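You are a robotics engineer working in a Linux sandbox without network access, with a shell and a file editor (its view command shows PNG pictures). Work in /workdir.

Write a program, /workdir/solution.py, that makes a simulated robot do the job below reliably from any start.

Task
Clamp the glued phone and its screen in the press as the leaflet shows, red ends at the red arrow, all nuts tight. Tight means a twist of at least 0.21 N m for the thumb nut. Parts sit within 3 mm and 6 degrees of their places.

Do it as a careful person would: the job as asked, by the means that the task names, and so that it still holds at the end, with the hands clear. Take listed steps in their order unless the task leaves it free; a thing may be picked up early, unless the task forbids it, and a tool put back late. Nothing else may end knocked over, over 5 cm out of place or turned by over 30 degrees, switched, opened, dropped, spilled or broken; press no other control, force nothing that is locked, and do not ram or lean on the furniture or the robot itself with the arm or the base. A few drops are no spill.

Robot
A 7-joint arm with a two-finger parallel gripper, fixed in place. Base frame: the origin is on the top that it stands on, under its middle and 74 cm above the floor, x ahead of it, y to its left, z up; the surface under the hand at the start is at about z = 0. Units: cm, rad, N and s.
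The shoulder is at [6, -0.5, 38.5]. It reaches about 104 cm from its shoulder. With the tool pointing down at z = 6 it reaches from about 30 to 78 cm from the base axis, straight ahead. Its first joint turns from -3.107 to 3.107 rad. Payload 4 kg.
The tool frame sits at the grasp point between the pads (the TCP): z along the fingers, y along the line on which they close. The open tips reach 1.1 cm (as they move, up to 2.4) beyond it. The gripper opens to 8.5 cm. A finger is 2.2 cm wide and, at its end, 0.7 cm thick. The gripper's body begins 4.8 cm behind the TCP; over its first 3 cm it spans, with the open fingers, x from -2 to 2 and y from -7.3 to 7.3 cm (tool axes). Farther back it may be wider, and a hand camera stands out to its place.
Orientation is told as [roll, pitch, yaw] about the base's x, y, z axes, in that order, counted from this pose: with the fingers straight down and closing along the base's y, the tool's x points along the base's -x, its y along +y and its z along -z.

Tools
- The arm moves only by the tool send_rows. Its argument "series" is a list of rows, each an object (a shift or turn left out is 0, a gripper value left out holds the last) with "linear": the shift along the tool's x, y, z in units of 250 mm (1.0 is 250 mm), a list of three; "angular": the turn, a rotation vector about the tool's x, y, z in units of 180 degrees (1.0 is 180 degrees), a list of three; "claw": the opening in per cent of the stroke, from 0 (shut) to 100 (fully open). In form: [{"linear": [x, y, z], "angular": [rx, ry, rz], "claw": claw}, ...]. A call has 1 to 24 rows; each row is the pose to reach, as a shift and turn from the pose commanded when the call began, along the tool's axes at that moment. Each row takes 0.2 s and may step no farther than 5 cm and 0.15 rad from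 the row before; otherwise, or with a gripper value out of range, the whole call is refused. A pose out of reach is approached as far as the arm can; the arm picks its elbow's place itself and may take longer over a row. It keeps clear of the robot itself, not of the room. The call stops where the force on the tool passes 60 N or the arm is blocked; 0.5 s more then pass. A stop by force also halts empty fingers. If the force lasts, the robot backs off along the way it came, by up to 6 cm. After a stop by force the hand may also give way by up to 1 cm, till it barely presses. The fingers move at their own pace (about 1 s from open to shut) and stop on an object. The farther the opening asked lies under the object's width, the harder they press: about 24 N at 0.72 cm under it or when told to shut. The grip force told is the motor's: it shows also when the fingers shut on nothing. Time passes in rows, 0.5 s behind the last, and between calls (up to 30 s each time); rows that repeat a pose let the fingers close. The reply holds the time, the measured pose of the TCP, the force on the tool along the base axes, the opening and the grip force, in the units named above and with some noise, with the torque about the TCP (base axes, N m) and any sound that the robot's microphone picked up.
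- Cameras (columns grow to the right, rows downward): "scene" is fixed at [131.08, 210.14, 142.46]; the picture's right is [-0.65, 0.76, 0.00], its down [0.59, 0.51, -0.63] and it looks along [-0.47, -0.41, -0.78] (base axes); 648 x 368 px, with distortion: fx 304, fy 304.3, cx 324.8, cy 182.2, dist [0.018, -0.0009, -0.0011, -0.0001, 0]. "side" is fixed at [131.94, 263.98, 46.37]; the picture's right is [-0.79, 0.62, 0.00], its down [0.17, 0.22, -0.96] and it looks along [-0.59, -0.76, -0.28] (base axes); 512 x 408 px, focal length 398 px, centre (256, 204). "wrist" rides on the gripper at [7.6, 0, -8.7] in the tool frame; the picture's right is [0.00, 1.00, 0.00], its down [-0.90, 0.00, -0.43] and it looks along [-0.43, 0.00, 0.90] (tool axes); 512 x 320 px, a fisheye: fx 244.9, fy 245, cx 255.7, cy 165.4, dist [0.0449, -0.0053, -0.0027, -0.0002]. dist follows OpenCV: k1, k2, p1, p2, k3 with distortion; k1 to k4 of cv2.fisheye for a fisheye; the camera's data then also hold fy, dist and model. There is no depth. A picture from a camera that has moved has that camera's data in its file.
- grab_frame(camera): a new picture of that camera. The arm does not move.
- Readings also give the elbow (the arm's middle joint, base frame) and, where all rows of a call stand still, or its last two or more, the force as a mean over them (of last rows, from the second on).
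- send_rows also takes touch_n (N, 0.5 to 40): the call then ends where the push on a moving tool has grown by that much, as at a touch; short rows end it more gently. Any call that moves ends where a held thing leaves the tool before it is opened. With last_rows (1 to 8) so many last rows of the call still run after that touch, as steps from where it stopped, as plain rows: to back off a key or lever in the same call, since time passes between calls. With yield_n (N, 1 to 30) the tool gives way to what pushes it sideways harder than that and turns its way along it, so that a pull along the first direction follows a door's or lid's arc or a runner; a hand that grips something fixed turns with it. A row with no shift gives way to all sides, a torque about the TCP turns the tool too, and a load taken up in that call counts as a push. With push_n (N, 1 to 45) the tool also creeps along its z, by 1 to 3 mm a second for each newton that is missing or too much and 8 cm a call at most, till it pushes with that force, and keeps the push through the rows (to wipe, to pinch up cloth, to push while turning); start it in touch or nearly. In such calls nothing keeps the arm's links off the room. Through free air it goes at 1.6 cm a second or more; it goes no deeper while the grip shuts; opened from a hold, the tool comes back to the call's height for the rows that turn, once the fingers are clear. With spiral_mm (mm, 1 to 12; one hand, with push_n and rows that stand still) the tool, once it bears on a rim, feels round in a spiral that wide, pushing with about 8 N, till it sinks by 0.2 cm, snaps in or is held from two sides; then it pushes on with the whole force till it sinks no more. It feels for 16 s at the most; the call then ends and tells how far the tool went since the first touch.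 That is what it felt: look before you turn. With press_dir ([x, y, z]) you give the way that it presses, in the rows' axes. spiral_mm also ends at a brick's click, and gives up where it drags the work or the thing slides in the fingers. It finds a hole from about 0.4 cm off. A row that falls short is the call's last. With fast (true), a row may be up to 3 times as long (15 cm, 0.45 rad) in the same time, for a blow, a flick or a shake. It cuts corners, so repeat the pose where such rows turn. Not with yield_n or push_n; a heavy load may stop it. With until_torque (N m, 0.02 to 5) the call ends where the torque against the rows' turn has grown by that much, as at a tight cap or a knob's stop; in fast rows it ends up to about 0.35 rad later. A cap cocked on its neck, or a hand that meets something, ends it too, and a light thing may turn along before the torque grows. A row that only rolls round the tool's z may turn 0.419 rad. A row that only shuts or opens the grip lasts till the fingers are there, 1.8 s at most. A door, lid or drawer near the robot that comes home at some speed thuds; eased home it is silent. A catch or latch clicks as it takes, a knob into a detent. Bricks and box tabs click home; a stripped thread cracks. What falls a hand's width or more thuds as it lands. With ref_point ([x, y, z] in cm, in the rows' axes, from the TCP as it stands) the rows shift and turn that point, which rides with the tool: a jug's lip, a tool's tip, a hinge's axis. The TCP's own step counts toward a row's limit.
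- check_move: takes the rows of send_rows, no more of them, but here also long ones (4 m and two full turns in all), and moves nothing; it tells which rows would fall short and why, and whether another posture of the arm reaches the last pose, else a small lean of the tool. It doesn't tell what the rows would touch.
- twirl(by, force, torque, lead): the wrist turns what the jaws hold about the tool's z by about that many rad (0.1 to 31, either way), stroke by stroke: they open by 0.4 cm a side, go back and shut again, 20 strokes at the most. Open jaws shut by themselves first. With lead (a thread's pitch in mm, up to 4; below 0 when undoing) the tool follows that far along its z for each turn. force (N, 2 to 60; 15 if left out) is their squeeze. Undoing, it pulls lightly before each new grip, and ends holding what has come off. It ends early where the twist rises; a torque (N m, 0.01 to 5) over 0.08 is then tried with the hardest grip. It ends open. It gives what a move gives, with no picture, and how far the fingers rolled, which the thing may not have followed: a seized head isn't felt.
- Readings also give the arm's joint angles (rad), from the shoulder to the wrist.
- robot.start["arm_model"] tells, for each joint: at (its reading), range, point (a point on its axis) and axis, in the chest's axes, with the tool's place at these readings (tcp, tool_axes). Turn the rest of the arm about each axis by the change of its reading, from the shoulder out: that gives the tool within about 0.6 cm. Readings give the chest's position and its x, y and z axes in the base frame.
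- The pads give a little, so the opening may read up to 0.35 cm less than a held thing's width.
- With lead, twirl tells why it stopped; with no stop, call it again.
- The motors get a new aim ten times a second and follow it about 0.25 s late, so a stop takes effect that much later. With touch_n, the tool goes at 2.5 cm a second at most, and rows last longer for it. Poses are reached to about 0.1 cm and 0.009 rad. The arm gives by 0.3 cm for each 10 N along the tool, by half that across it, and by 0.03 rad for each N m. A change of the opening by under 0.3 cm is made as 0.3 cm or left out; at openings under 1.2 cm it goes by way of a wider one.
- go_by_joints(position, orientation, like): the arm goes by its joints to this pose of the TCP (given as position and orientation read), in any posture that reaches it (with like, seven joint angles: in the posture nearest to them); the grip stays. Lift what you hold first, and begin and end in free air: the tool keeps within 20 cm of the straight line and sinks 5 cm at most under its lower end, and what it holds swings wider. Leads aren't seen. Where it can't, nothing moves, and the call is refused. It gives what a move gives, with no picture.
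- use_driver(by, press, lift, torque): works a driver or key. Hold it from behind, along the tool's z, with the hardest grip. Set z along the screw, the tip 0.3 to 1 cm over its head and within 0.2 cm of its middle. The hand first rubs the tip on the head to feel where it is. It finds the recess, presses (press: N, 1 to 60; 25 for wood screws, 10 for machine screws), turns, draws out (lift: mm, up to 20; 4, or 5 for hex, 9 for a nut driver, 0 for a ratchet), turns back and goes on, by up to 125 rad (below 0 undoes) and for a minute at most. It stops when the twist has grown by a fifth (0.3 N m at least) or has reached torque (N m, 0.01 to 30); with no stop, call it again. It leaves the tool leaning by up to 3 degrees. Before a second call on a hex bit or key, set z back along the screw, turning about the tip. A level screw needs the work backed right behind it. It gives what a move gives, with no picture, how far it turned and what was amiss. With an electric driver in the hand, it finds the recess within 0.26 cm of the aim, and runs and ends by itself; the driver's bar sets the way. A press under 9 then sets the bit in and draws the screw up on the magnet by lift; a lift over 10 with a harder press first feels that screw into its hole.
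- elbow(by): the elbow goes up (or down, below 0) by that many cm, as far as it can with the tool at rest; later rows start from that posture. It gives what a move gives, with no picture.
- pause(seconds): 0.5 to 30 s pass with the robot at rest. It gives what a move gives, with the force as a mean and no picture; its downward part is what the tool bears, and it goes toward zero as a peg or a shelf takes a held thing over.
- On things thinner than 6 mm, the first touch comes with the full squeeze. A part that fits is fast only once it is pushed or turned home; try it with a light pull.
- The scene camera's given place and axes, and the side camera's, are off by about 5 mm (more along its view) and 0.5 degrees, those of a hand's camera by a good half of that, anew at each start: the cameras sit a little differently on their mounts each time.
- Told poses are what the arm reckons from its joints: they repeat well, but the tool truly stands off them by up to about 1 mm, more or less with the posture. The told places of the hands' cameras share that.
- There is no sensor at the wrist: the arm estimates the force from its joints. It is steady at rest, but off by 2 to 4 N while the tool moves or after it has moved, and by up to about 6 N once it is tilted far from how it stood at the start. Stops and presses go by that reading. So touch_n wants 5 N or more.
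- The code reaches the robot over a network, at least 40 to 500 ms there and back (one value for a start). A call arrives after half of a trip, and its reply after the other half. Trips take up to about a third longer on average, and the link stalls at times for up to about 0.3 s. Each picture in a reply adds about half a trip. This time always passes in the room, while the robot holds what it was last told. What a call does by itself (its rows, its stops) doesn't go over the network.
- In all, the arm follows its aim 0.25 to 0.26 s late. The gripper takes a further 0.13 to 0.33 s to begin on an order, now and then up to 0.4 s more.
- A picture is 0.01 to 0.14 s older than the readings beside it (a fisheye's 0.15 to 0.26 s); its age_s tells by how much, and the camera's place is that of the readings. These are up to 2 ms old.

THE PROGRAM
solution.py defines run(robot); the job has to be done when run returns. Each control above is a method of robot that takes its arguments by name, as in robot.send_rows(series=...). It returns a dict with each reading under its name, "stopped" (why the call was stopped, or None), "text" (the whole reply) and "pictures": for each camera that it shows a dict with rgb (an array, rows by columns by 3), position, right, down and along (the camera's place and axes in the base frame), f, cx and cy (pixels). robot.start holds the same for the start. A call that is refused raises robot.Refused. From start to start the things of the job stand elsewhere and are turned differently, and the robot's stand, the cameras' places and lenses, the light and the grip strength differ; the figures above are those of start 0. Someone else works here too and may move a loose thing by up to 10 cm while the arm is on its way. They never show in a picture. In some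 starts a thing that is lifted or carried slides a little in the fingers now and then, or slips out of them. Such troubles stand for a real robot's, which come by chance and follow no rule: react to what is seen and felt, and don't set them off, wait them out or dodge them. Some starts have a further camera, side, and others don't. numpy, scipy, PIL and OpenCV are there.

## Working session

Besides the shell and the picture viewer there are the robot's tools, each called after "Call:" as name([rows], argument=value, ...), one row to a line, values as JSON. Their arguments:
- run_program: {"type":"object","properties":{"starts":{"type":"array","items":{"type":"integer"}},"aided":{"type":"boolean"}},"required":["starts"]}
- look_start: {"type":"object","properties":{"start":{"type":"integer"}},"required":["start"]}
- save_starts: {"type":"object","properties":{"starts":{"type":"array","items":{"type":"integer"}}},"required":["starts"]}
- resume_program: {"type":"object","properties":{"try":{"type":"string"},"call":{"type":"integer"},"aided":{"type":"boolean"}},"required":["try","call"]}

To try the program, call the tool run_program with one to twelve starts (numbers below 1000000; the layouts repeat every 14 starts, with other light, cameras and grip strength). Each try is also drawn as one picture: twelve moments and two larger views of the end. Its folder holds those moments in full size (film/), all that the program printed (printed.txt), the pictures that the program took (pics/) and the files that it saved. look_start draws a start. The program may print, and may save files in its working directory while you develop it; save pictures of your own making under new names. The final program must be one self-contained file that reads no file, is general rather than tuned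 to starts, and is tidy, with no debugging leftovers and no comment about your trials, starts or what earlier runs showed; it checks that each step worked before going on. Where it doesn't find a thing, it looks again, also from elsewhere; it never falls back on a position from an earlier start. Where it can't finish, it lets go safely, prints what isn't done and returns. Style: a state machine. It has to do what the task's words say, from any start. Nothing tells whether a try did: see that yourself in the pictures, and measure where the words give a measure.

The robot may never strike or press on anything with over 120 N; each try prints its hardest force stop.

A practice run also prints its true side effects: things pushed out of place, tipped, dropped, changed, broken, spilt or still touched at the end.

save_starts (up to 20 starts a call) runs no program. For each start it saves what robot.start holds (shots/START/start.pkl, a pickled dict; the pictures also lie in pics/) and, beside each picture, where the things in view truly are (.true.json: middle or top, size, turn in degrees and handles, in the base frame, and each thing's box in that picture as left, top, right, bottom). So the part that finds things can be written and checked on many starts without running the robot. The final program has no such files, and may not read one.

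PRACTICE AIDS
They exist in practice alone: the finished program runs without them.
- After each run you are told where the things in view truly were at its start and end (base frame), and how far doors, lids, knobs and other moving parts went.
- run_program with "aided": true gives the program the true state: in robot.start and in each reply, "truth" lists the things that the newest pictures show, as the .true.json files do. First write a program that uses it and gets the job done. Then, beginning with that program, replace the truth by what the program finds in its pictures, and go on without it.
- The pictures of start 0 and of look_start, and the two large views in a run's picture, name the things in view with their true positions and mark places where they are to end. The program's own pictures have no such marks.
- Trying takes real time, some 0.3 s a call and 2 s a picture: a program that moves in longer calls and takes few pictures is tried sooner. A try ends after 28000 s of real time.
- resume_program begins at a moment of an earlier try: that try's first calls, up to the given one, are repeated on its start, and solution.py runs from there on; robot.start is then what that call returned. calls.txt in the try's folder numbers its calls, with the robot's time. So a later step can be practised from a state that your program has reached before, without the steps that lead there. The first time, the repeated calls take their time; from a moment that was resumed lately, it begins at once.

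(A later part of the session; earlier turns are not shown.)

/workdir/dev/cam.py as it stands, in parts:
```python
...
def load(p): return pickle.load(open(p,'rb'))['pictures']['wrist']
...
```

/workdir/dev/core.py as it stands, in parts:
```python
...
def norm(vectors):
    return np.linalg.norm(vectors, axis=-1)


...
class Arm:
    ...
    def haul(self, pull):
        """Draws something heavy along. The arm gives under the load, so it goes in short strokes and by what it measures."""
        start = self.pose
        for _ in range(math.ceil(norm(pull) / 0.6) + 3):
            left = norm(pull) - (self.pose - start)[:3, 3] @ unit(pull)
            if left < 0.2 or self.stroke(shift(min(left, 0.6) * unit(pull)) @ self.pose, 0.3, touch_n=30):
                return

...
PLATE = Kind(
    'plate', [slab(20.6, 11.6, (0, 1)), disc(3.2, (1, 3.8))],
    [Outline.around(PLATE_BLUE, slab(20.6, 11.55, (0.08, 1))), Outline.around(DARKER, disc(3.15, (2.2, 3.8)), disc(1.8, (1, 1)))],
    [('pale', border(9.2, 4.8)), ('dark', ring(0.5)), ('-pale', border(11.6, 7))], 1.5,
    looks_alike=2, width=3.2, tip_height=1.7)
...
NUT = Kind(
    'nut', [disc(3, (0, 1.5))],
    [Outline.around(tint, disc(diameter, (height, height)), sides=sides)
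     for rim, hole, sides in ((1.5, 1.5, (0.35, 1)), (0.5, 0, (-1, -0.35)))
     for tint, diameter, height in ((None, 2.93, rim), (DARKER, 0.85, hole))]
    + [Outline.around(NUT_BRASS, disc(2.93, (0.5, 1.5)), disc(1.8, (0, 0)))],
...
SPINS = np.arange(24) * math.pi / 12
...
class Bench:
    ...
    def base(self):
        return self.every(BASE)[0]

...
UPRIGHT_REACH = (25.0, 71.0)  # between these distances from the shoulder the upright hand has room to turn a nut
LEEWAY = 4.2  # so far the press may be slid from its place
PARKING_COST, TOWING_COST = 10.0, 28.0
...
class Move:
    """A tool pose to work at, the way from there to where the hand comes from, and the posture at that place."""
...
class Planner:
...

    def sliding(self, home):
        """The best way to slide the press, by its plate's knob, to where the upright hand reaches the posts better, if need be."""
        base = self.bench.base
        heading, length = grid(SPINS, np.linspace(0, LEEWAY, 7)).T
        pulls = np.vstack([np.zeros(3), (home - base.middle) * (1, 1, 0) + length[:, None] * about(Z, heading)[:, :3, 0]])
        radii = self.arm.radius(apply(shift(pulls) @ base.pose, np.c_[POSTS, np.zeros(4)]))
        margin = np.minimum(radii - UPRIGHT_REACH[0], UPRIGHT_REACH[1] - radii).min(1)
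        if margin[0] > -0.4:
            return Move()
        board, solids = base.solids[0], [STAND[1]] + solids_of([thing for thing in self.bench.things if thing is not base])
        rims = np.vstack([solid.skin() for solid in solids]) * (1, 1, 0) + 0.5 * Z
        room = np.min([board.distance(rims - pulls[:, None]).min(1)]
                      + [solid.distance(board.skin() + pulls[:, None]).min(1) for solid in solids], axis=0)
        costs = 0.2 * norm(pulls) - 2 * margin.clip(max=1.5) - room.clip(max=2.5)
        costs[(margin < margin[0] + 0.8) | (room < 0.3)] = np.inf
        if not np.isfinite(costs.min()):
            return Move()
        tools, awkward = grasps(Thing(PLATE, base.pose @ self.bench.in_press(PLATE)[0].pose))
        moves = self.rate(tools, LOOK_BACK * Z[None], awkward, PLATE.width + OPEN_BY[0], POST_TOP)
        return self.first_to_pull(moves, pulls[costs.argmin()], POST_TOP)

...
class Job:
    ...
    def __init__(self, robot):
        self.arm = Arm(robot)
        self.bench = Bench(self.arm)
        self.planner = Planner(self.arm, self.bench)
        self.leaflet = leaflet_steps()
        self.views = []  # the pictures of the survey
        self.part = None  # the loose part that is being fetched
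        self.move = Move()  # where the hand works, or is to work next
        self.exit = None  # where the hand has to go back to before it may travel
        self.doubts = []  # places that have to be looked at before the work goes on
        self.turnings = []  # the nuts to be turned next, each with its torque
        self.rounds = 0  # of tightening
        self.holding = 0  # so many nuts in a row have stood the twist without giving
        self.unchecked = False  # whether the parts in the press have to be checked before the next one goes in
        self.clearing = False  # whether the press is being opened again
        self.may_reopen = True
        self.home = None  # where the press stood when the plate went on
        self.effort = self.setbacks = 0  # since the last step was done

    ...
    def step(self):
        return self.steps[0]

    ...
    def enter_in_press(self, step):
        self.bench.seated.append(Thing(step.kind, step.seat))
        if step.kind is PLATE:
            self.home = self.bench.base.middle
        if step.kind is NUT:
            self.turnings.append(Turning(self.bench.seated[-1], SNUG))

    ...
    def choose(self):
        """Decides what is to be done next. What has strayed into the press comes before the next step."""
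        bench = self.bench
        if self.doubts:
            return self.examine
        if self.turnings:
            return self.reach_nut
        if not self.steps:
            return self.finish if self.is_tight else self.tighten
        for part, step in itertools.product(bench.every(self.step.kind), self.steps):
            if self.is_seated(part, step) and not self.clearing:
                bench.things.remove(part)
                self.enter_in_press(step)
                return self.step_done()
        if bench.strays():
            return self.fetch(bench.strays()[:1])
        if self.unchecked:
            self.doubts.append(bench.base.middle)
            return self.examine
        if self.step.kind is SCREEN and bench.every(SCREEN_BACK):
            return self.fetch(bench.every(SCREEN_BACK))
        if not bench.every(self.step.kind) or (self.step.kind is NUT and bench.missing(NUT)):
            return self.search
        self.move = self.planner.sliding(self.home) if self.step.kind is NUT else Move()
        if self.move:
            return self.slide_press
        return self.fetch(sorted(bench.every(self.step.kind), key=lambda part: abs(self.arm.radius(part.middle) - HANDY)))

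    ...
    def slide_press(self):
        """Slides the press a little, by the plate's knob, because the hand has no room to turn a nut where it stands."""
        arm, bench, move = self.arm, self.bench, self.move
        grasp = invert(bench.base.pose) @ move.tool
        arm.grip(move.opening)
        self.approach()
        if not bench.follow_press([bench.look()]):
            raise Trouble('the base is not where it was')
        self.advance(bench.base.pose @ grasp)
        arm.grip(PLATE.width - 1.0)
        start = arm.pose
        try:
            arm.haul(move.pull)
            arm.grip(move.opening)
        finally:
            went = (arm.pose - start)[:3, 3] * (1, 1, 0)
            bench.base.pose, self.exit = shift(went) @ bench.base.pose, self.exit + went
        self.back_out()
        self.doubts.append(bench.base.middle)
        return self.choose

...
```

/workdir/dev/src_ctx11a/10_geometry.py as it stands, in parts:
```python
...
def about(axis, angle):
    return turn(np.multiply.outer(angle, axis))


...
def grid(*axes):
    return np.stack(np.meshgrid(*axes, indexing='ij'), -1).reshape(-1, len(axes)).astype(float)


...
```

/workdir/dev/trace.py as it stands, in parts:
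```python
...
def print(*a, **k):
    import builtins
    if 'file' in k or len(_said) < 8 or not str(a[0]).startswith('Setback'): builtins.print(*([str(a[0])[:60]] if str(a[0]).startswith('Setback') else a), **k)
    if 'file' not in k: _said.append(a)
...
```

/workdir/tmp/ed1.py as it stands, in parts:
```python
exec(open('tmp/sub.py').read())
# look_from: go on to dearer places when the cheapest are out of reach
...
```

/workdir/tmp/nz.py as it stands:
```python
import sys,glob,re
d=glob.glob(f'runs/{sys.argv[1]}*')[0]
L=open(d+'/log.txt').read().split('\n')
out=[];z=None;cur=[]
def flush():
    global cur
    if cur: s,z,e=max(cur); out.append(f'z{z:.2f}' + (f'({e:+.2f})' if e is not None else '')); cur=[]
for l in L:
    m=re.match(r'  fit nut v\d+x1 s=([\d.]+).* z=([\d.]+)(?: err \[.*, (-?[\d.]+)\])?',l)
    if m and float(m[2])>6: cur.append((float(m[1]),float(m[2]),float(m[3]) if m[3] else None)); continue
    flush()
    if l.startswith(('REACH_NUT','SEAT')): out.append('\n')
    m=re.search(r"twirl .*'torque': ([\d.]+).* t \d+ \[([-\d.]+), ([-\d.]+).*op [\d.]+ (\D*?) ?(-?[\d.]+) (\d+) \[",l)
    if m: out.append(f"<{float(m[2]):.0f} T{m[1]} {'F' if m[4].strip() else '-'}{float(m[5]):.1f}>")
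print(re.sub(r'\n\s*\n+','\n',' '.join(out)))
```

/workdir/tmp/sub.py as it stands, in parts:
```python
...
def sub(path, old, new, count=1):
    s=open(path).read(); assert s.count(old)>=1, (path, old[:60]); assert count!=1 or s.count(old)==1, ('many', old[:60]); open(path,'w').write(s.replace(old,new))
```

```bash
cd /workdir; grep -h TORQUE runs/030_start*/log.txt | cut -c1-330; for s in 98 104 105; do echo == $s; ./py tmp/nz.py 030_start$s | sed -e 's/([^)]*)//g' | cut -c1-200 | tr '\n' '|' | cut -c1-1800; echo; done; tmp/ctx 030_start104 "^SLIDE" 2 22 1 | cut -c1-170
```

```text
TORQUE 0.07 0.06 0.15(-141.0,-134.0) grip 0.25(-141.0,-134.0) 0.27 0.30(-141.0,-134.0) 0.37 0.38(-141.0,-134.0) 0.39 0.31(-141.0,-134.0) 0.17 -0.06(-141.0,-134.0) -0.18 -0.27(-141.0,-134.0) -0.01 -0.37(-141.0,-134.0) -0.10 -0.10(-141.0,-134.0) -0.35 -0.22(-141.0,-134.0) open -0.00(-141.0,-134.0)
TORQUE -0.11 -0.12 -0.05(-141.0,-134.0) grip -0.14(-141.0,-134.0) -0.03 -0.12(-141.0,-134.0) -0.03 0.10(-141.0,-134.0) -0.06 -0.03(-141.0,-134.0) -0.00 -0.05(-141.0,-134.0) 0.18 0.11(-141.0,-134.0) 0.05 0.15(-141.0,-134.0) 0.09 0.03(-141.0,-134.0) 0.13 0.21(-141.0,-134.0) open 0.03(-141.0,-134.0)
TORQUE -0.13 -0.07 -0.04(-108.0,2.0) grip -0.25(-108.0,2.0) -0.39 -0.27(-108.0,2.0) -0.37 -0.41(-108.0,2.0) -0.08 -0.03(-108.0,2.0) -0.24 -0.36(-108.0,2.0) -0.05 -0.10(-108.0,2.0) -0.11 0.25(-108.0,2.0) -0.10 -0.06(-108.0,2.0) 0.20 0.13(-108.0,2.0) open -0.12(-108.0,2.0)
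TORQUE -0.16 -0.19 -0.20(-174.0,2.0) grip -0.18(-174.0,2.0) -0.31 -0.12(-174.0,2.0) -0.03 -0.25(-174.0,2.0) 0.10 -0.04(-174.0,2.0) 0.26 -0.11(-173.0,2.0) 0.29 0.06(-173.0,2.0) 0.43 open -0.08(-173.0,2.0)
TORQUE 0.03 0.04 0.07(-165.0,-139.0) grip -0.04(-165.0,-139.0) 0.12 -0.03(-165.0,-139.0) 0.04 0.07(-165.0,-139.0) -0.04 -0.06(-165.0,-139.0) 0.18 0.14(-165.0,-139.0) -0.06 0.05(-165.0,-139.0) 0.15 0.12(-165.0,-139.0) 0.01 0.09(-165.0,-139.0) 0.20 0.13(-165.0,-139.0) open 0.01(-165.0,-139.0)
TORQUE -0.32 -0.32 -0.37(125.0,155.0) grip -0.55(125.0,155.0) -0.54 -0.61(125.0,155.0) -0.55 -0.53(125.0,155.0) -0.49 -0.42(125.0,155.0) -0.47 -0.46(125.0,155.0) -0.38 -0.43(125.0,155.0) -0.44 -0.45(125.0,155.0) -0.29 -0.43(125.0,155.0) -0.44 -0.46(125.0,155.0) open -0.32(125.0,155.0)
TORQUE -0.38 -0.53 -0.46(125.0,155.0) grip -0.35(126.0,155.0) -0.39 -0.61(126.0,155.0) -0.61 -0.69(125.0,155.0) -0.55 -0.72(125.0,155.0) -0.67 -0.71(124.0,155.0) -0.71 -0.68(123.0,155.0) -0.67 -0.67(123.0,155.0) -0.72 -0.67(123.0,155.0) -0.60 -0.62(122.0,155.0) open -0.40(122.0,155.0)
== 98
| z11.01 | z9.70 z9.28 z7.52 <52 T0.15 -12.6> z7.27 <52 T0.15 -11.5> z7.08 z11.01 | z9.78 z9.18 z7.54 <32 T0.15 -12.6> z7.30 | z7.30 <32 T0.15 -11.8> z7.07 z10.98 | z9.75 z9.23 z7.53 <48 T0.15 -12.6> z7.30 <48 T0.15 -11.2> z7.06 z10.96 | z9.70 z9.25 z7.50 <36 T0.15 -12.6> z7.30 <36 T0.15 -11.6> z7.08 | z7.09 <52 T0.4 -12.1> z6.84 | z7.04 <32 T0.4 -8.8> z6.96 | z7.07 <48 T0.4 -11.9> z6.82 | z7.12 <36 T0.4 -11.4> z6.82 | z6.84 <52 T0.4 F3.2> z6.81 | z6.90 <32 T0.4 F4.7> z6.85 | z6.84 <48 T0.4 F3.1> z6.82 | z6.80 <36 T0.4 F2.4> z6.81 | z6.79 <52 T0.4 -6.3> z6.79 | z6.84 <32 T0.4 F5.4> z6.80 | z6.73 <48 T0.4 F0.2> z6.76 | z6.79 <36 T0.4 -6.3> z6.79 | z6.84 <52 T0.4 -6.3> z6.81 | z6.81 <32 T0.4 -6.3> z6.79 | z6.76 <48 T0.4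 -5.9> z6.77 | z6.79 <36 T0.4 F0.0> z6.77 | z6.76 <52 T0.4 F0.0> z6.80 | z6.83 <32 T0.4 -6.3> z6.79 | z6.77 <48 T0.4 F0.4> z6.73 | z6.79 <36 T0.4 F0.0> z6.76 z6.79 z6.84 | z6.78 | z6.82|

== 104
| z10.85 | z9.77 z9.25 z7.53 <46 T0.15 -12.6> z7.26 <46 T0.15 -12.6> z7.01 z11.00 | z9.78 z9.16 z7.41 <36 T0.15 -12.6> z7.29 | z7.30 <36 T0.15 -12.6> z6.98 z10.91 | z9.72 z9.19 z7.54 <51 T0.15 -12.6> z7.27 <51 T0.15 -12.6> z7.01 z10.97 | z9.83 z9.12 z7.51 <31 T0.15 -12.6> z7.25 | z7.26 <31 T0.15 -11.3> z7.06 | z7.05 <46 T0.4 -12.6> z6.79 | z6.98 <36 T0.4 -9.4> z6.84 | z7.01 <51 T0.4 -10.6> z6.78 | z7.02 <31 T0.4 -12.6> z6.76 | z6.79 <46 T0.4 F1.3> z6.76 | z6.86 <36 T0.4 F3.0> z6.83 | z6.83 <51 T0.4 F3.1> z6.75 | z6.77 <31 T0.4 F2.9> z6.74 | z6.76 <46 T0.4 F4.4> z6.76 | z6.77 <36 T0.4 F5.2> z6.77 | z6.76 <51 T0.4 -6.3> z6.75 | z6.72 <31 T0.4 F0.4> z6.75 | z6.75 <46 T0.4 F0.0> z6.75 | z6.82 <36 T0.4 F0.0> z6.81 | z6.76 <51 T0.4 F0.0> z6.76 | z6.75 <31 T0.4 F0.5> z6.76 | z6.77 <46 T0.4 F0.0> z6.75 | z6.80 <36 T0.4 -6.3> z6.80 | z6.76 <51 T0.4 F0.0> z6.74 | z6.76 <31 T0.4 F4.6> z6.74 z6.80 | z6.72|

== 105
| z10.96 | z9.73 z9.19 z7.35 <35 T0.15 -12.6> z7.34 | z7.34 <35 T0.15 -11.7> z7.18 z10.74 | z9.72 z9.27 z7.41 <41 T0.15 -12.6> z7.35 | z7.34 <41 T0.15 -10.8> z7.12 z10.94 | z9.72 z9.28 z7.44 <44 T0.15 -12.6> z7.36 <44 T0.15 -11.9> z7.11 z11.04 | z9.66 z9.23 z7.38 <32 T0.15 -12.6> z7.30 | z7.27 <32 T0.15 -12.6> z7.04 | z7.11 <35 T0.4 -12.1> z6.81 | z7.09 <41 T0.4 -12.6> z6.97 | z7.07 <44 T0.4 -12.5> z6.85 | z7.02 <32 T0.4 -11.1> z6.98 | z6.77 <35 T0.4 F2.4> z6.78 | z6.90 <41 T0.4 F2.1> z6.79 | z6.82 <44 T0.4 F2.5> z6.80 | z6.82 <32 T0.4 F2.1> z6.81 | z6.76 <35 T0.4 F0.2> z6.79 | z6.84 <41 T0.4 F1.0> z6.77 | z6.76 <44 T0.4 F0.0> z6.79 | z6.78 <32 T0.4 F0.4> z6.80 | z6.81 <35 T0.4 F0.2>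 z6.83 | z6.79 <41 T0.4 F0.4> z6.77 | z6.83 <44 T0.4 F0.0> z6.80 | z6.77 <32 T0.4 F0.0> z6.75 | z6.78 <35 T0.4 F0.2> z6.79 | z6.81 <41 T0.4 F0.4> z6.77 | z6.81 <44 T0.4 F0.0> z6.79 | z6.79 <32 T0.4 F0.0> z6.73 z6.84 z6.90 | z6.79|

CHOOSE #578 nut
  move cost 0.1 at [37.8,-2.1,8.5] lean 12 q [-0.1,0.5,0,2,0,0.8,-0.1] pull [2.9,-3,0]
SLIDE_PRESS #578 nut
  #579  {'claw': 60} [27.65,-2.68,12.39] F [0,2,-1] g 0.2 op 5.07 
  fit base v131x1 s=0.98 d=[-0.01,0.01,0] r=[0,0,0.1] z=-0.03 err [0.06,0,-0.03] yaw 0.3 tilt 0.0/0
  #584  {t10} [37.79,-2.05,8.47] F [1,3,2] g 0.0 op 5.07 
  #585  {'claw': 26} [37.76,-2.04,8.49] F [1,3,2] g 24.4 op 3.2 
  #586  {t30} [37.83,-2.1,8.49] F [-3,10,3] g 24.6 op 3.2 
  #587  {t30} [37.86,-2.12,8.47] F [-8,17,4] g 24.3 op 3.2 
  #588  {t30} [38.01,-2.28,8.48] F [-12,22,6] g 24.6 op 3.2 
  #589  {t30} [38.59,-2.83,8.53] F [-11,18,4] g 25.8 op 3.17 
  #590  {t30} [39.4,-3.76,8.5] F [-6,10,1] g 24.8 op 3.17 
  #591  {t30} [39.41,-3.77,8.49] F [-11,16,1] g 24.2 op 3.17 
  #592  {t30} [39.84,-4.21,8.52] F [-12,16,2] g 24.8 op 3.2 
  #593  {t30} [40.48,-4.93,8.51] F [-9,12,0] g 24.9 op 3.2 
  #594  {t30} [40.48,-4.94,8.5] F [-10,15,0] g 24.6 op 3.2 
  #595  {t30} [40.49,-4.95,8.49] F [-12,17,1] g 24.0 op 3.2 
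  #596  {'claw': 60} [40.48,-4.94,8.5] F [0,2,-1] g 0.1 op 5.12 
  #597   [41.24,-5.62,19.65] F [0,2,1] g 0.1 op 5.12 
  #599   [40.59,-4.88,19.59] F [1,2,2] g 0.0 op 5.12 
CHOOSE #599 nut
  move cost 0.1 at [37.8,-2.1,8.5] lean 12 q [-0.1,0.5,0,2,0,0.8,-0.1] pull [2.9,-3,0]
EXAMINE #599 nut
  things []
  missing {} walls 2 seated 15 
```

```bash
cd /workdir && cat > tmp/q33.py <<'EOF'
import pickle,sys,numpy as np,glob
for run in sys.argv[1:]:
    V=pickle.load(open(glob.glob(f'runs/{run}/views.pkl')[0],'rb'))['views']; last=None; out=[]; first=None
    for i,v in enumerate(V):
        b=[t for t in v['truth'] or [] if t['name']=='press base']
        if not b: continue
        c=np.array(b[0]['centre'][:2]); first=c if first is None else first
        if last is None or np.linalg.norm(c-last)>0.14: out.append(f"v{i} #{v['call']} {v['state']} {c.tolist()} {b[0]['yaw']} d={np.linalg.norm(c-first):.2f}"); last=c
    print(run,' | '.join(out))
EOF
./py tmp/q33.py 030_start102 030_start103 030_start104 030_start105 029_start88 029_start89 029_start90 029_start91 027_start74 027_start75 027_start76 027_start77; tmp/ctx 030_start104 "^SLIDE" 0 18 2 | cut -c1-170; grep -c ^SLIDE runs/030_start*/log.txt
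```

```text
030_start102 v0 #4 survey [31.2, 18.4] -127.0 d=0.00 | v136 #628 examine [32.9, 21.8] -127.0 d=3.80
030_start103 v0 #5 survey [38.2, 5.4] -32.0 d=0.00 | v132 #598 examine [41.5, 6.6] -28.0 d=3.51
030_start104 v0 #5 survey [37.5, -2.0] -148.0 d=0.00 | v132 #602 examine [39.6, -4.7] -151.0 d=3.42 | v136 #623 examine [40.9, -5.4] -148.0 d=4.81
030_start105 v0 #5 survey [35.9, 13.8] -100.0 d=0.00 | v164 #720 examine [38.1, 15.0] -99.0 d=2.51
029_start88 v0 #4 survey [31.2, 18.4] -127.0 d=0.00 | v141 #644 examine [32.9, 21.8] -128.0 d=3.80
029_start89 v0 #5 survey [38.2, 5.4] -32.0 d=0.00 | v132 #595 examine [41.5, 6.6] -28.0 d=3.51
029_start90 v0 #4 survey [37.5, -2.0] -148.0 d=0.00 | v132 #597 examine [40.1, -5.1] -147.0 d=4.05 | v146 #662 examine [41.3, -4.2] -146.0 d=4.39
029_start91 v0 #4 survey [35.9, 13.9] -100.0 d=0.00 | v142 #634 examine [37.5, 13.7] -98.0 d=1.61
027_start74 v0 #5 survey [31.2, 18.4] -127.0 d=0.00 | v139 #637 examine [32.8, 21.5] -128.0 d=3.49
027_start75 v0 #5 survey [38.2, 5.4] -32.0 d=0.00 | v137 #625 examine [41.4, 6.5] -28.0 d=3.38
027_start76 v0 #4 survey [37.5, -2.0] -148.0 d=0.00 | v140 #634 examine [40.4, -5.4] -146.0 d=4.47
027_start77 v0 #5 survey [35.9, 13.9] -100.0 d=0.00 | v161 #726 seat [35.8, 13.8] -100.0 d=0.14 | v167 #764 examine [37.5, 14.8] -98.0 d=1.84
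SLIDE_PRESS #608 nut
  #609  {'claw': 60} [40.82,-3.84,15.95] F [-2,2,1] g 0.1 op 5.12 
  fit base v135x1 s=0.97 d=[-0.01,-0.04,0] r=[0,0,0] z=-0.03 err [0.11,0.01,-0.03] yaw -0.1 tilt 0.0/0
  #613  {t10} [39.8,-4.88,8.53] F [2,0,0] g 0.0 op 5.12 
  #614  {'claw': 26} [39.81,-4.89,8.57] F [1,1,1] g 24.2 op 3.17 
  #615  {t30} [39.88,-4.87,8.55] F [-6,6,2] g 23.3 op 3.17 
  #616  {t30} [39.96,-4.86,8.53] F [-12,9,5] g 23.0 op 3.17 
  #617  {t30} [39.99,-4.87,8.52] F [-19,10,7] g 23.8 op 3.17 
  #618  {t30} [41.29,-5.64,8.54] F [-8,6,4] g 23.6 op 3.12 
  #619  {'claw': 60} [41.27,-5.64,8.54] F [1,3,0] g 0.1 op 5.07 
  #620   [41.87,-5.6,19.56] F [0,2,-1] g 0.1 op 5.07 
CHOOSE #620 nut
  move cost 0.1 at [39.9,-4.8,8.5] lean 12 q [-0.2,0.5,0.1,2,-0.2,0.8,-0.4] pull [0.8,-0.3,0]
EXAMINE #620 nut
  things []
  missing {} walls 2 seated 15 
CHOOSE #629 nut
  move cost 3.3 at [53.9,-2.2,2.7] lean 4 q [0,0.8,0,1.7,0.1,0.8,0.5] 
TAKE #629 nut
runs/030_start100/log.txt:0
runs/030_start101/log.txt:0
runs/030_start102/log.txt:1
runs/030_start103/log.txt:1
runs/030_start104/log.txt:2
runs/030_start105/log.txt:1
runs/030_start106/log.txt:0
runs/030_start107/log.txt:0
runs/030_start108/log.txt:0
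runs/030_start109/log.txt:0
runs/030_start98/log.txt:0
runs/030_start99/log.txt:0
```

```bash
cd /workdir && grep -l TORQUE runs/*/log.txt | head -30; grep -h TORQUE runs/0[12]*/log.txt | sed -e 's/\.0,/,/g; s/\.0)/)/g' | cut -c1-330 | tail -12; grep -h -o "it turns too hard.* N m" runs/0[23]*/log.txt | sort | uniq -c
```

```text
runs/019_start33/log.txt
runs/019_start35/log.txt
runs/030_start100/log.txt
runs/030_start106/log.txt
runs/030_start109/log.txt
runs/030_start98/log.txt
TORQUE -0.06 -0.25 -0.27(-166,-31) grip -0.42(-166,-31) -0.40 -0.39(-166,-31) -0.19 -0.26(-166,-31) -0.33 -0.09(-166,-31) -0.41 0.16(-166,-31) 0.24 0.11(-165,-31) -0.27 0.18(-165,-31) 0.09 0.30(-164,-31) 0.41 open -0.20(-164,-31)
TORQUE -0.26 -0.33 -0.32(-127,-31) grip -0.23(-127,-31) -0.48 -0.49(-127,-31) -0.52 -0.53(-127,-31) -0.52 -0.55(-127,-31) -0.37 -0.35(-127,-31) -0.26 -0.30(-127,-31) -0.23 -0.30(-127,-31) -0.23 -0.11(-127,-31) -0.15 -0.30(-127,-31) open -0.26(-127,-31)
TORQUE 0.11 0.20 0.15(167,-100) grip 0.41(168,-100) 0.26 0.12(168,-100) -0.04 -0.05(168,-100) -0.06 -0.29(168,-100) -0.14 -0.08(167,-100) -0.49 open 0.14(167,-100)
      2 it turns too hard, or the strokes slip, at about 0.34 N m
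```

```bash
cd /workdir && cat tmp/ny.py; for s in 98 100 106 108 101; do echo == $s; ./py tmp/ny.py 030_start$s 2>&1| cut -c1-400 | tail -8; done
```

```text
import pickle,sys,glob,re,numpy as np
d=glob.glob(f'runs/{sys.argv[1]}*')[0]
V=pickle.load(open(d+'/views.pkl','rb'))['views']
log=open(d+'/log.txt').read()
ev=[]
for m in re.finditer(r"#(\d+) twirl .*'torque': ([\d.]+).* t \d+ \[([-\d.]+), ([-\d.]+).*op [\d.]+ (\D*?) ?(-?[\d.]+) (\d+) \[",log):
    ev.append((int(m[1]),np.array([float(m[3]),float(m[4])]),f"<T{m[2][1:]}{'F' if m[5].strip() else '-'}{float(m[6]):.1f}>"))
keys=[]
for e in ev:
    if not any(np.linalg.norm(k-e[1])<3 for k in keys): keys.append(e[1])
for v in V:
    for t in v['truth'] or []:
        if t['name']=='thumb nut' and t['centre'][2]>7: ev.append((v['call'],np.array(t['centre'][:2]),f"{t['yaw']:.0f}"))
ev.sort(key=lambda e:e[0])
for k in keys:
    r=[]
    for e in ev:
        if np.linalg.norm(k-e[1])<3 and (not r or r[-1]!=e[2] or '<' in e[2]): r.append(e[2])
    print(k.round(),' '.join(r))
== 98
[52. 27.] 18 25 <T.15-12.6> <T.15-11.5> 89 <T.4-12.1> <T.4F3.2> -61 -60 <T.4-6.3> -60 <T.4-6.3> -60 <T.4F0.0> -60
[32. 27.] <T.15-12.6> 133 <T.15-11.8> 176 <T.4-8.8> 34 <T.4F4.7> 146 <T.4F5.4> 135 <T.4-6.3> 135 <T.4-6.3> 135
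[48. 19.] <T.15-12.6> <T.15-11.2> -42 <T.4-11.9> -10 <T.4F3.1> -161 <T.4F0.2> -164 <T.4-5.9> -170 <T.4F0.4> -170
[36. 35.] 155 156 147 <T.15-12.6> 147 <T.15-11.6> -158 <T.4-11.4> -91 <T.4F2.4> 144 <T.4-6.3> 129 130 <T.4F0.0> 126 <T.4F0.0> 125
== 100
[56. 27.] <T.15-12.6> <T.15-7.9> 156 <T.4-12.6> 159 <T.4F5.4> -164 <T.4F0.0> -169 <T.4F5.4> -169 <T.4F0.2> -169 -170
[50.  7.] 40 43 <T.15-12.6> 53 <T.15-12.6> 53 <T.4-11.0> 157 <T.4F5.4> 52 <T.4F0.0> 42 <T.4F0.2> 30 <T.4-6.3> 29
[63. 21.] <T.15-12.6> <T.15-12.6> <T.15-7.9> 140 <T.4-6.3> 163 <T.4F0.7> <T.4F2.5> 163 <T.4F1.7> 164 <T.4F2.5> 164
[44. 14.] -141 <T.15-12.6> -141 <T.15-12.3> -127 <T.4-10.9> -14 <T.4F2.0> -137 <T.4F2.3> -139 <T.4F2.0> -141 <T.4F2.0> -141
== 106
[22. 24.] <T.15-12.6> 104 <T.15-9.8> -90 <T.4-12.6> -92 <T.4F4.2> 25 <T.4F0.7> 25 <T.4F0.7> 25 <T.4F0.7> 25
[40. 33.] <T.15-12.6> <T.15-12.0> -65 <T.4-10.5> 56 <T.4F2.7> -78 <T.4F0.4> -93 <T.4F0.8> -100 <T.4F0.0> -108
[22. 33.] -31 -30 <T.15-12.6> <T.15-11.7> 30 <T.4-10.3> <T.4F4.1> -65 <T.4F0.0> -74 <T.4F0.0> -77 <T.4F0.2> -79
[40. 24.] <T.15-12.6> -141 <T.15-9.4> 42 <T.4-12.6> 42 <T.4F3.4> -167 <T.4F0.0> -165 <T.4F0.0> -167 <T.4F0.2> -174
== 108
[23. 21.] 103 102 <T.15-12.6> 101 <T.15-12.6> 102 <T.4-10.0> -110 <T.4F4.5> 15 16 <T.4F0.3> 16 <T.4F0.3> 16 <T.4F0.3> 16
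[40. 31.] <T.15-12.6> <T.15-9.9> 151 <T.4-11.8> -153 <T.4F3.2> 2 <T.4F0.9> -14 <T.4F0.0> -14 <T.4F0.0> -15 -14
[22. 30.] <T.15-12.6> <T.15-11.4> -106 <T.4-12.6> <T.4F2.0> 143 <T.4F0.2> 139 <T.4F0.4> 139 <T.4F0.4>
[41. 22.] <T.15-12.6> <T.15-11.3> <T.4-12.3> <T.4F1.3> <T.4F0.2> 95 <T.4F0.4> 94 <T.4F0.8>
== 101
[28. 22.] <T.15-12.6> <T.15-8.9> -24 <T.4-10.1> 117 <T.4-6.3> 112 <T.4F0.0> 107 <T.4F0.0> 100 <T.4-6.3> 99
[46. 32.] <T.15-12.6> <T.15-8.0> 121 <T.4-12.6> 112 <T.4F4.6> -157 <T.4F3.7> -160 <T.4F0.0> -167 <T.4-6.3> -171
[28. 32.] 157 158 157 <T.15-12.6> 157 <T.15-10.2> -66 <T.4-8.9> 140 <T.4-6.3> 142 <T.4F0.9> 114 <T.4F3.7> 109 <T.4F4.2> 106
[46. 23.] 112 113 <T.15-12.6> <T.15-9.3> -47 <T.4-10.1> 92 <T.4-6.3> <T.4F0.2> 99 <T.4F4.4> 94 <T.4F4.0> 92
```

```bash
cd /workdir && cat > tmp/ed2.py <<'EOF'
exec(open('tmp/sub.py').read())
sub(A, """        \"\"\"Draws something heavy along. The arm gives under the load, so it goes in short strokes and by what it measures.\"\"\"
        start = self.pose
        for _ in range(math.ceil(norm(pull) / 0.6) + 3):
""", """        \"\"\"Draws something heavy along. The arm gives under the load, so it goes in short strokes, and one more if it lags.\"\"\"
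        start = self.pose
        for _ in range(round(norm(pull) / 0.6) + 1):
""")
sub(J, """        self.home = None  # where the press stood when the plate went on
""", """        self.may_slide = True  # only once, so that the press stays near its place
""")
sub(J, """        if step.kind is PLATE:
            self.home = self.bench.base.middle
""", "")
sub(J, """self.planner.sliding(self.home) if self.step.kind is NUT else Move()""", """self.planner.sliding() if self.step.kind is NUT and self.may_slide else Move()""")
sub(J, """        start = arm.pose
        try:
            arm.haul(move.pull)""", """        start, self.may_slide = arm.pose, False
        try:
            arm.haul(move.pull)""")
sub(P, """    def sliding(self, home):""", """    def sliding(self):""")
sub(P, """        heading, length = grid(SPINS, np.linspace(0, LEEWAY, 7)).T
        pulls = np.vstack([np.zeros(3), (home - base.middle) * (1, 1, 0) + length[:, None] * about(Z, heading)[:, :3, 0]])
""", """        heading, length = grid(SPINS, np.linspace(0, LEEWAY, 7)).T
        pulls = length[:, None] * about(Z, heading)[:, :3, 0]
""")
sub(P, """LEEWAY = 4.2  #""", """LEEWAY = 4.1  #""")
EOF
python3 tmp/ed2.py; cat dev/src/00_head.py dev/src/10_geometry.py dev/src/20_robot.py
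```

```text
"""Clamps a glued phone and its screen in the repair press, in the leaflet's order.

The wrist camera surveys the table and measures every part before it is taken and before it
is set down. Lengths are in cm, angles in rad, and poses are 4 x 4 matrices in the base frame.
"""
import contextlib
import copy
import heapq
import itertools
import math
import re
from dataclasses import dataclass
from functools import cached_property

import cv2
import numpy as np
from scipy.optimize import linprog
from scipy.spatial.transform import Rotation

X, Y, Z = np.eye(3)
SIGNS = np.array(list(itertools.product((-1, 1), repeat=3)))


class Trouble(Exception):
    """A step did not work out; the state machine decides how to go on."""


class Dropped(Trouble):
    """The held part has left the fingers."""


class Moved(Trouble):
    """A part no longer lies where it was seen."""


# ---------------------------------------------------------------------------- geometry

def shift(vector):
    vector = np.asarray(vector, float)
    pose = np.broadcast_to(np.eye(4), vector.shape[:-1] + (4, 4)).copy()
    pose[..., :3, 3] = vector
    return pose


def turn(vector):
    vector = np.asarray(vector, float)
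    pose = shift(np.zeros_like(vector))
    pose[..., :3, :3] = Rotation.from_rotvec(vector.reshape(-1, 3)).as_matrix().reshape(vector.shape + (3,))
    return pose


def about(axis, angle):
    return turn(np.multiply.outer(angle, axis))


def level(x, y, z, yaw):
    return shift([x, y, z]) @ about(Z, yaw)


def yaw_of(pose):
    return np.arctan2(pose[..., 1, 0], pose[..., 0, 0])


def tilt_of(pose):
    """The angle between the pose's z axis and the vertical, either way up."""
    return np.arccos(np.clip(np.abs(pose[..., 2, 2]), 0, 1))


def rotation_of(pose):
    return Rotation.from_matrix(pose[..., :3, :3].reshape(-1, 3, 3)).as_rotvec().reshape(pose.shape[:-2] + (3,))


def invert(pose):
    return np.linalg.inv(pose)


def apply(pose, points):
    return np.asarray(points, float) @ np.swapaxes(pose[..., :3, :3], -1, -2) + pose[..., None, :3, 3]


def norm(vectors):
    return np.linalg.norm(vectors, axis=-1)


def unit(vectors):
    return vectors / np.maximum(norm(vectors), 1e-9)[..., None]


def apart(a, b):
    """The level distance between two poses."""
    return norm(a[..., :2, 3] - b[..., :2, 3])


def between(a, b, fractions):
    """Poses on the straight way from a to b."""
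    moved = shift(np.multiply.outer(fractions, b[:3, 3] - a[:3, 3]))
    return moved @ a @ about(rotation_of(invert(a) @ b), fractions)


def grid(*axes):
    return np.stack(np.meshgrid(*axes, indexing='ij'), -1).reshape(-1, len(axes)).astype(float)


DOWNWARD = about(X, math.pi)


@dataclass
class Solid:
    """A box whose upright edges are rounded off outward by a radius; without a box, a cylinder."""
    pose: np.ndarray
    half: tuple
    radius: float = 0.0

    @classmethod
    def span(cls, x, y, z, radius=0.0):
        ends = np.array([x, y, z], float)
        return cls(shift(ends.mean(1)), tuple(np.ptp(ends, axis=1) / 2), radius)

    @classmethod
    def rod(cls, x, y, z, radius):
        return cls.span((x, x), (y, y), z, radius)

    def moved(self, pose):
        return Solid(pose @ self.pose, self.half, self.radius)

    @property
    def extent(self):
        return np.array(self.half) + (self.radius, self.radius, 0)

    @property
    def top(self):
        return self.pose[2, 3] + np.abs(self.pose[2, :3]) @ self.extent

    def corners(self):
        return apply(self.pose, SIGNS * self.extent)

    def skin(self):
        """Points round the upper and the lower rim."""
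        rim = about(Z, np.arange(32) * math.pi / 16 + 0.01)[:, :3, 0]
        rim = np.sign(rim) * self.half + rim * self.radius
        rim = np.r_[rim, (rim + np.roll(rim, 1, 0)) / 2]
        return apply(self.pose, np.r_[rim - self.half[2] * Z, rim + self.half[2] * Z])

    def beads(self, spacing):
        """Points along the upright edges and the rims, as rows of x, y, z and radius."""
        half = np.array(self.half) if self.radius < 1.2 else self.extent * (0.8, 0.8, 1)
        radius = self.radius if self.radius < 1.2 else 0.0
        half[2] = max(half[2] - radius * 0.7, 0)
        points = grid(*(np.linspace(-h, h, math.ceil(2 * h / spacing) + 1) for h in half))
        points = points[(np.abs(points) > half - 1e-6).sum(1) >= 2]
        return np.c_[apply(self.pose, points), np.full(len(points), radius)]

    def distance(self, points):
        """From points to the surface, below 0 inside."""
        out = np.abs((points - self.pose[:3, 3]) @ self.pose[:3, :3]) - self.half
        x, y, z = out[..., 0], out[..., 1], out[..., 2]
        side = np.hypot(np.maximum(x, 0), np.maximum(y, 0)) + np.minimum(np.maximum(x, y), 0) - self.radius
        return np.hypot(np.maximum(side, 0), np.maximum(z, 0)) + np.minimum(np.maximum(side, z), 0)

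    def hides(self, eye, points):
        """Whether the solid lies between the eye and each point; its own surface it does not hide."""
        origin = (eye - self.pose[:3, 3]) @ self.pose[:3, :3]
        way = (points - eye) @ self.pose[:3, :3] + 1e-9
        extent = self.extent - 0.06
        near, far = (-extent - origin) / way, (extent - origin) / way
        enter, leave = np.minimum(near, far).max(-1), np.maximum(near, far).min(-1)
        if not any(self.half[:2]):
            square = (way[..., :2] ** 2).sum(-1)
            middle = -(way[..., :2] @ origin[:2]) / square
            depth = np.sqrt(np.maximum(middle ** 2 - (origin[:2] @ origin[:2] - extent[0] ** 2) / square, 0))
            enter, leave = np.maximum(enter, middle - depth), np.minimum(leave, middle + depth)
        return (enter < leave) & (enter < 1) & (leave > 0)


# ---------------------------------------------------------------------------- the robot's body

STROKE = 8.52
STAND = [
    Solid.span((-9.1, 11.9), (-13, 21.5), (7, 10)),
    Solid.rod(0, 0, (0, 7), 12),
    Solid.rod(6, 0, (10, 43), 4.7),
    Solid.rod(-6, 17, (10, 11.5), 4.5),
    Solid.rod(-6, 17, (10, 88), 2.6),
    Solid.rod(-3.5, 19, (77, 89), 7),
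]


def tip_reach(opening):
    """How far the finger tips stand out beyond the TCP."""
    return float(np.interp(opening, (0, 1.72, 3.44, 5.12, 6.85, 8.53), (2.39, 2.4, 2.31, 2.06, 1.68, 1.08)))


def finger_solids(opening):
    inner, tip = opening / 2, tip_reach(opening)
    links = [(1.1, inner, inner + 0.7, tip - 3.75, tip),
             (0.8, inner, inner + 1.3, tip - 4.0, tip - 0.55),
             (1.55, inner, inner + 2.0, tip - 5.0, tip - 3.7),
             (2.0, inner * 0.8, min(7.7, inner + 3.6), tip - 6.0, tip - 4.3),
             (2.0, inner * 0.5, min(7.7, inner + 5.0), -5.6, tip - 5.6)]
    return [Solid.span((-x, x), (side * y0, side * y1), (z0, z1)) for x, y0, y1, z0, z1 in links for side in (-1, 1)]


PALM = [
    Solid.span((-2.2, 2.2), (-7.5, 7.5), (-10.5, -5.0)),
    Solid.rod(0, 0, (-18, -8.5), 4.5),
    Solid.span((-6.0, -3), (-2.2, 2.2), (-12.7, -8.3)),
    Solid.span((3.7, 10.4), (-2.3, 2.3), (-13.2, -8.2)),
    Solid.span((3.5, 8.6), (-5, 5), (-17.8, -13.9)),
]


def finger_tips(opening):
    return np.vstack([solid.corners() for solid in finger_solids(opening)[:2]])


def hand_height(tools, opening):
    """How high the hand is at its lowest, the finger tips apart."""
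    corners = np.vstack([solid.corners() for solid in finger_solids(opening)[4:] + PALM])
    return (tools[:, 2, :3] @ corners.T).min(1) + tools[:, 2, 3]


class Kinematics:
    """The seven joints as screws, with a shoulder-elbow-wrist formula to start the solving from."""

    def __init__(self, start):
        model = start['arm_model']
        chest = shift(start['chest position'])
        chest[:3, :3] = Rotation.from_matrix(np.array(start['chest axes']).T).as_matrix()
        tool = shift(model['tcp'])
        tool[:3, :3] = Rotation.from_matrix(np.array(model['tool_axes']).T).as_matrix()
        self.low, self.high = np.array(model['range']).T
        self.axes, self.points = unit(np.array(model['axis'])) @ chest[:3, :3].T, apply(chest, model['point'])
        self.tool = chest @ tool
        self.tool, self.axes, self.points = self.forward(-np.array(model['at']))
        self.shoulder = np.r_[self.points[0, :2], self.points[1, 2]]
        self.lengths = np.diff([*self.points[1::2, 2], self.tool[2, 3]])

    def forward(self, joints):
        """The tool's pose, and each joint's axis and a point on it."""
        pose, axes, points = shift(np.zeros(joints.shape[:-1] + (3,))), [], []
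        for axis, point, angle in zip(self.axes, self.points, np.moveaxis(joints, -1, 0)):
            axes.append(pose[..., :3, :3] @ axis)
            points.append(pose[..., :3, :3] @ point + pose[..., :3, 3])
            screw = np.zeros((4, 4))
            screw[:3, :3] = np.cross(np.eye(3), axis)
            screw[:3, 3] = np.cross(point, axis)
            angle = np.asarray(angle)[..., None, None]
            pose = pose @ (np.eye(4) + np.sin(angle) * screw + (1 - np.cos(angle)) * (screw @ screw))
        return pose @ self.tool, np.stack(axes, -2), np.stack(points, -2)

    def posture(self, tools, swivel):
        """Rough joint angles, with the elbow swung out by swivel."""
        upper, lower, hand = self.lengths
        wrist = tools[:, :3, 3] - hand * tools[:, :3, 2] - self.shoulder
        elbow = np.arccos(np.clip((norm(wrist) ** 2 - upper ** 2 - lower ** 2) / (2 * upper * lower), -1, 0.99))
        lean = np.arccos(unit(wrist)[:, 2]) - np.arctan2(lower * np.sin(elbow), upper + lower * np.cos(elbow))
        arm = turn(unit(wrist) * np.reshape(swivel, (-1, 1))) @ about(Z, np.arctan2(wrist[:, 1], wrist[:, 0])) @ about(Y, lean)
        rest = np.swapaxes((arm @ about(Y, elbow))[:, :3, :3], 1, 2) @ tools[:, :3, :3] @ self.tool[:3, :3].T

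        def split(m):
            return np.arctan2(m[:, 1, 2], m[:, 0, 2]), np.arccos(np.clip(m[:, 2, 2], -1, 1)), np.arctan2(m[:, 2, 1], -m[:, 2, 0])

        (a, b, c), (d, e, f) = split(arm), split(rest)
        return np.stack([a, b, -c, elbow, -d, e, -f], -1)

    def solve(self, tools, joints, steps=4, spare=0.05):
        """Joint angles for the tool poses, starting from those given, and which of them reach."""
        for step in range(steps + 1):
            joints = np.clip(joints, self.low + spare, self.high - spare)
            poses, axes, points = self.forward(joints)
            error = np.concatenate([tools[..., :3, 3] - poses[..., :3, 3], 30 * rotation_of(tools @ invert(poses))], -1)
            if step < steps:
                columns = np.concatenate([np.cross(axes, poses[..., None, :3, 3] - points), 30 * axes], -1)
                gram = np.swapaxes(columns, -1, -2) @ columns + np.eye(6)
                change = (columns @ np.linalg.solve(gram, error[..., None]))[..., 0]
                joints = joints + change / np.maximum(1, np.abs(change).max(-1, keepdims=True) / 0.4)
        return joints, norm(error) < 0.15

    def beads(self, joints):
        """Spheres that cover the upper arm, the forearm and the wrist."""
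        tools, _, points = self.forward(joints)
        knots = np.stack([points[..., 1, :], points[..., 3, :], points[..., 5, :], tools[..., :3, 3] - 18 * tools[..., :3, 2]], -2)
        places = np.r_[np.linspace(0.45, 1, 6), np.linspace(1, 2, 8)[1:], np.linspace(2, 3, 4)[1:]]
        radii = np.interp(places, (0.45, 1, 1.4, 2, 3), (5.5, 7.5, 5.2, 6.2, 4.8))
        return np.maximum(1 - np.abs(places[:, None] - np.arange(4)), 0) @ knots, radii


class Space:
    """Tells how near the hand, with what it holds, and the arm come to the things around."""

    def __init__(self, kinematics, solids, opening, load=()):
        self.kinematics, self.solids = kinematics, solids
        self.hand = finger_solids(opening) + PALM + list(load)
        self.hand_beads = np.vstack([solid.beads(2.5) for solid in self.hand])
        self.thin = np.vstack([solid.beads(0.8 if solid.radius else 2.5) for solid in solids if max(solid.half) < 25])

    def hand_gap(self, tools, far=4.0):
        """The least distance, up to far, for each tool pose."""
        gaps = np.full(len(tools), far)
        centres = tools[:, :3, 3] - 5 * tools[:, :3, 2]
        beads = apply(tools, self.hand_beads[:, :3])
        for solid in self.solids:
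            near = solid.distance(centres) < 17 + far
            if near.any() and solid.extent[:2].max() > 1.2:
                gaps[near] = np.minimum(gaps[near], (solid.distance(beads[near]) - self.hand_beads[:, 3]).min(1))
        index, bead = np.nonzero(norm(centres[:, None] - self.thin[:, :3]) < 17 + far)
        local = np.einsum('nji,nj->ni', tools[index, :3, :3], self.thin[bead, :3] - tools[index, :3, 3])
        for solid in self.hand:
            np.minimum.at(gaps, index, solid.distance(local) - self.thin[bead, 3])
        return gaps

    def arm_gap(self, joints):
        beads, radii = self.kinematics.beads(joints)
        return np.min([(solid.distance(beads) - radii).min(-1) for solid in self.solids if max(solid.half) > 1.2], axis=0)

    def gap(self, joints):
        return np.minimum(self.hand_gap(self.kinematics.forward(joints)[0]), self.arm_gap(joints))
```

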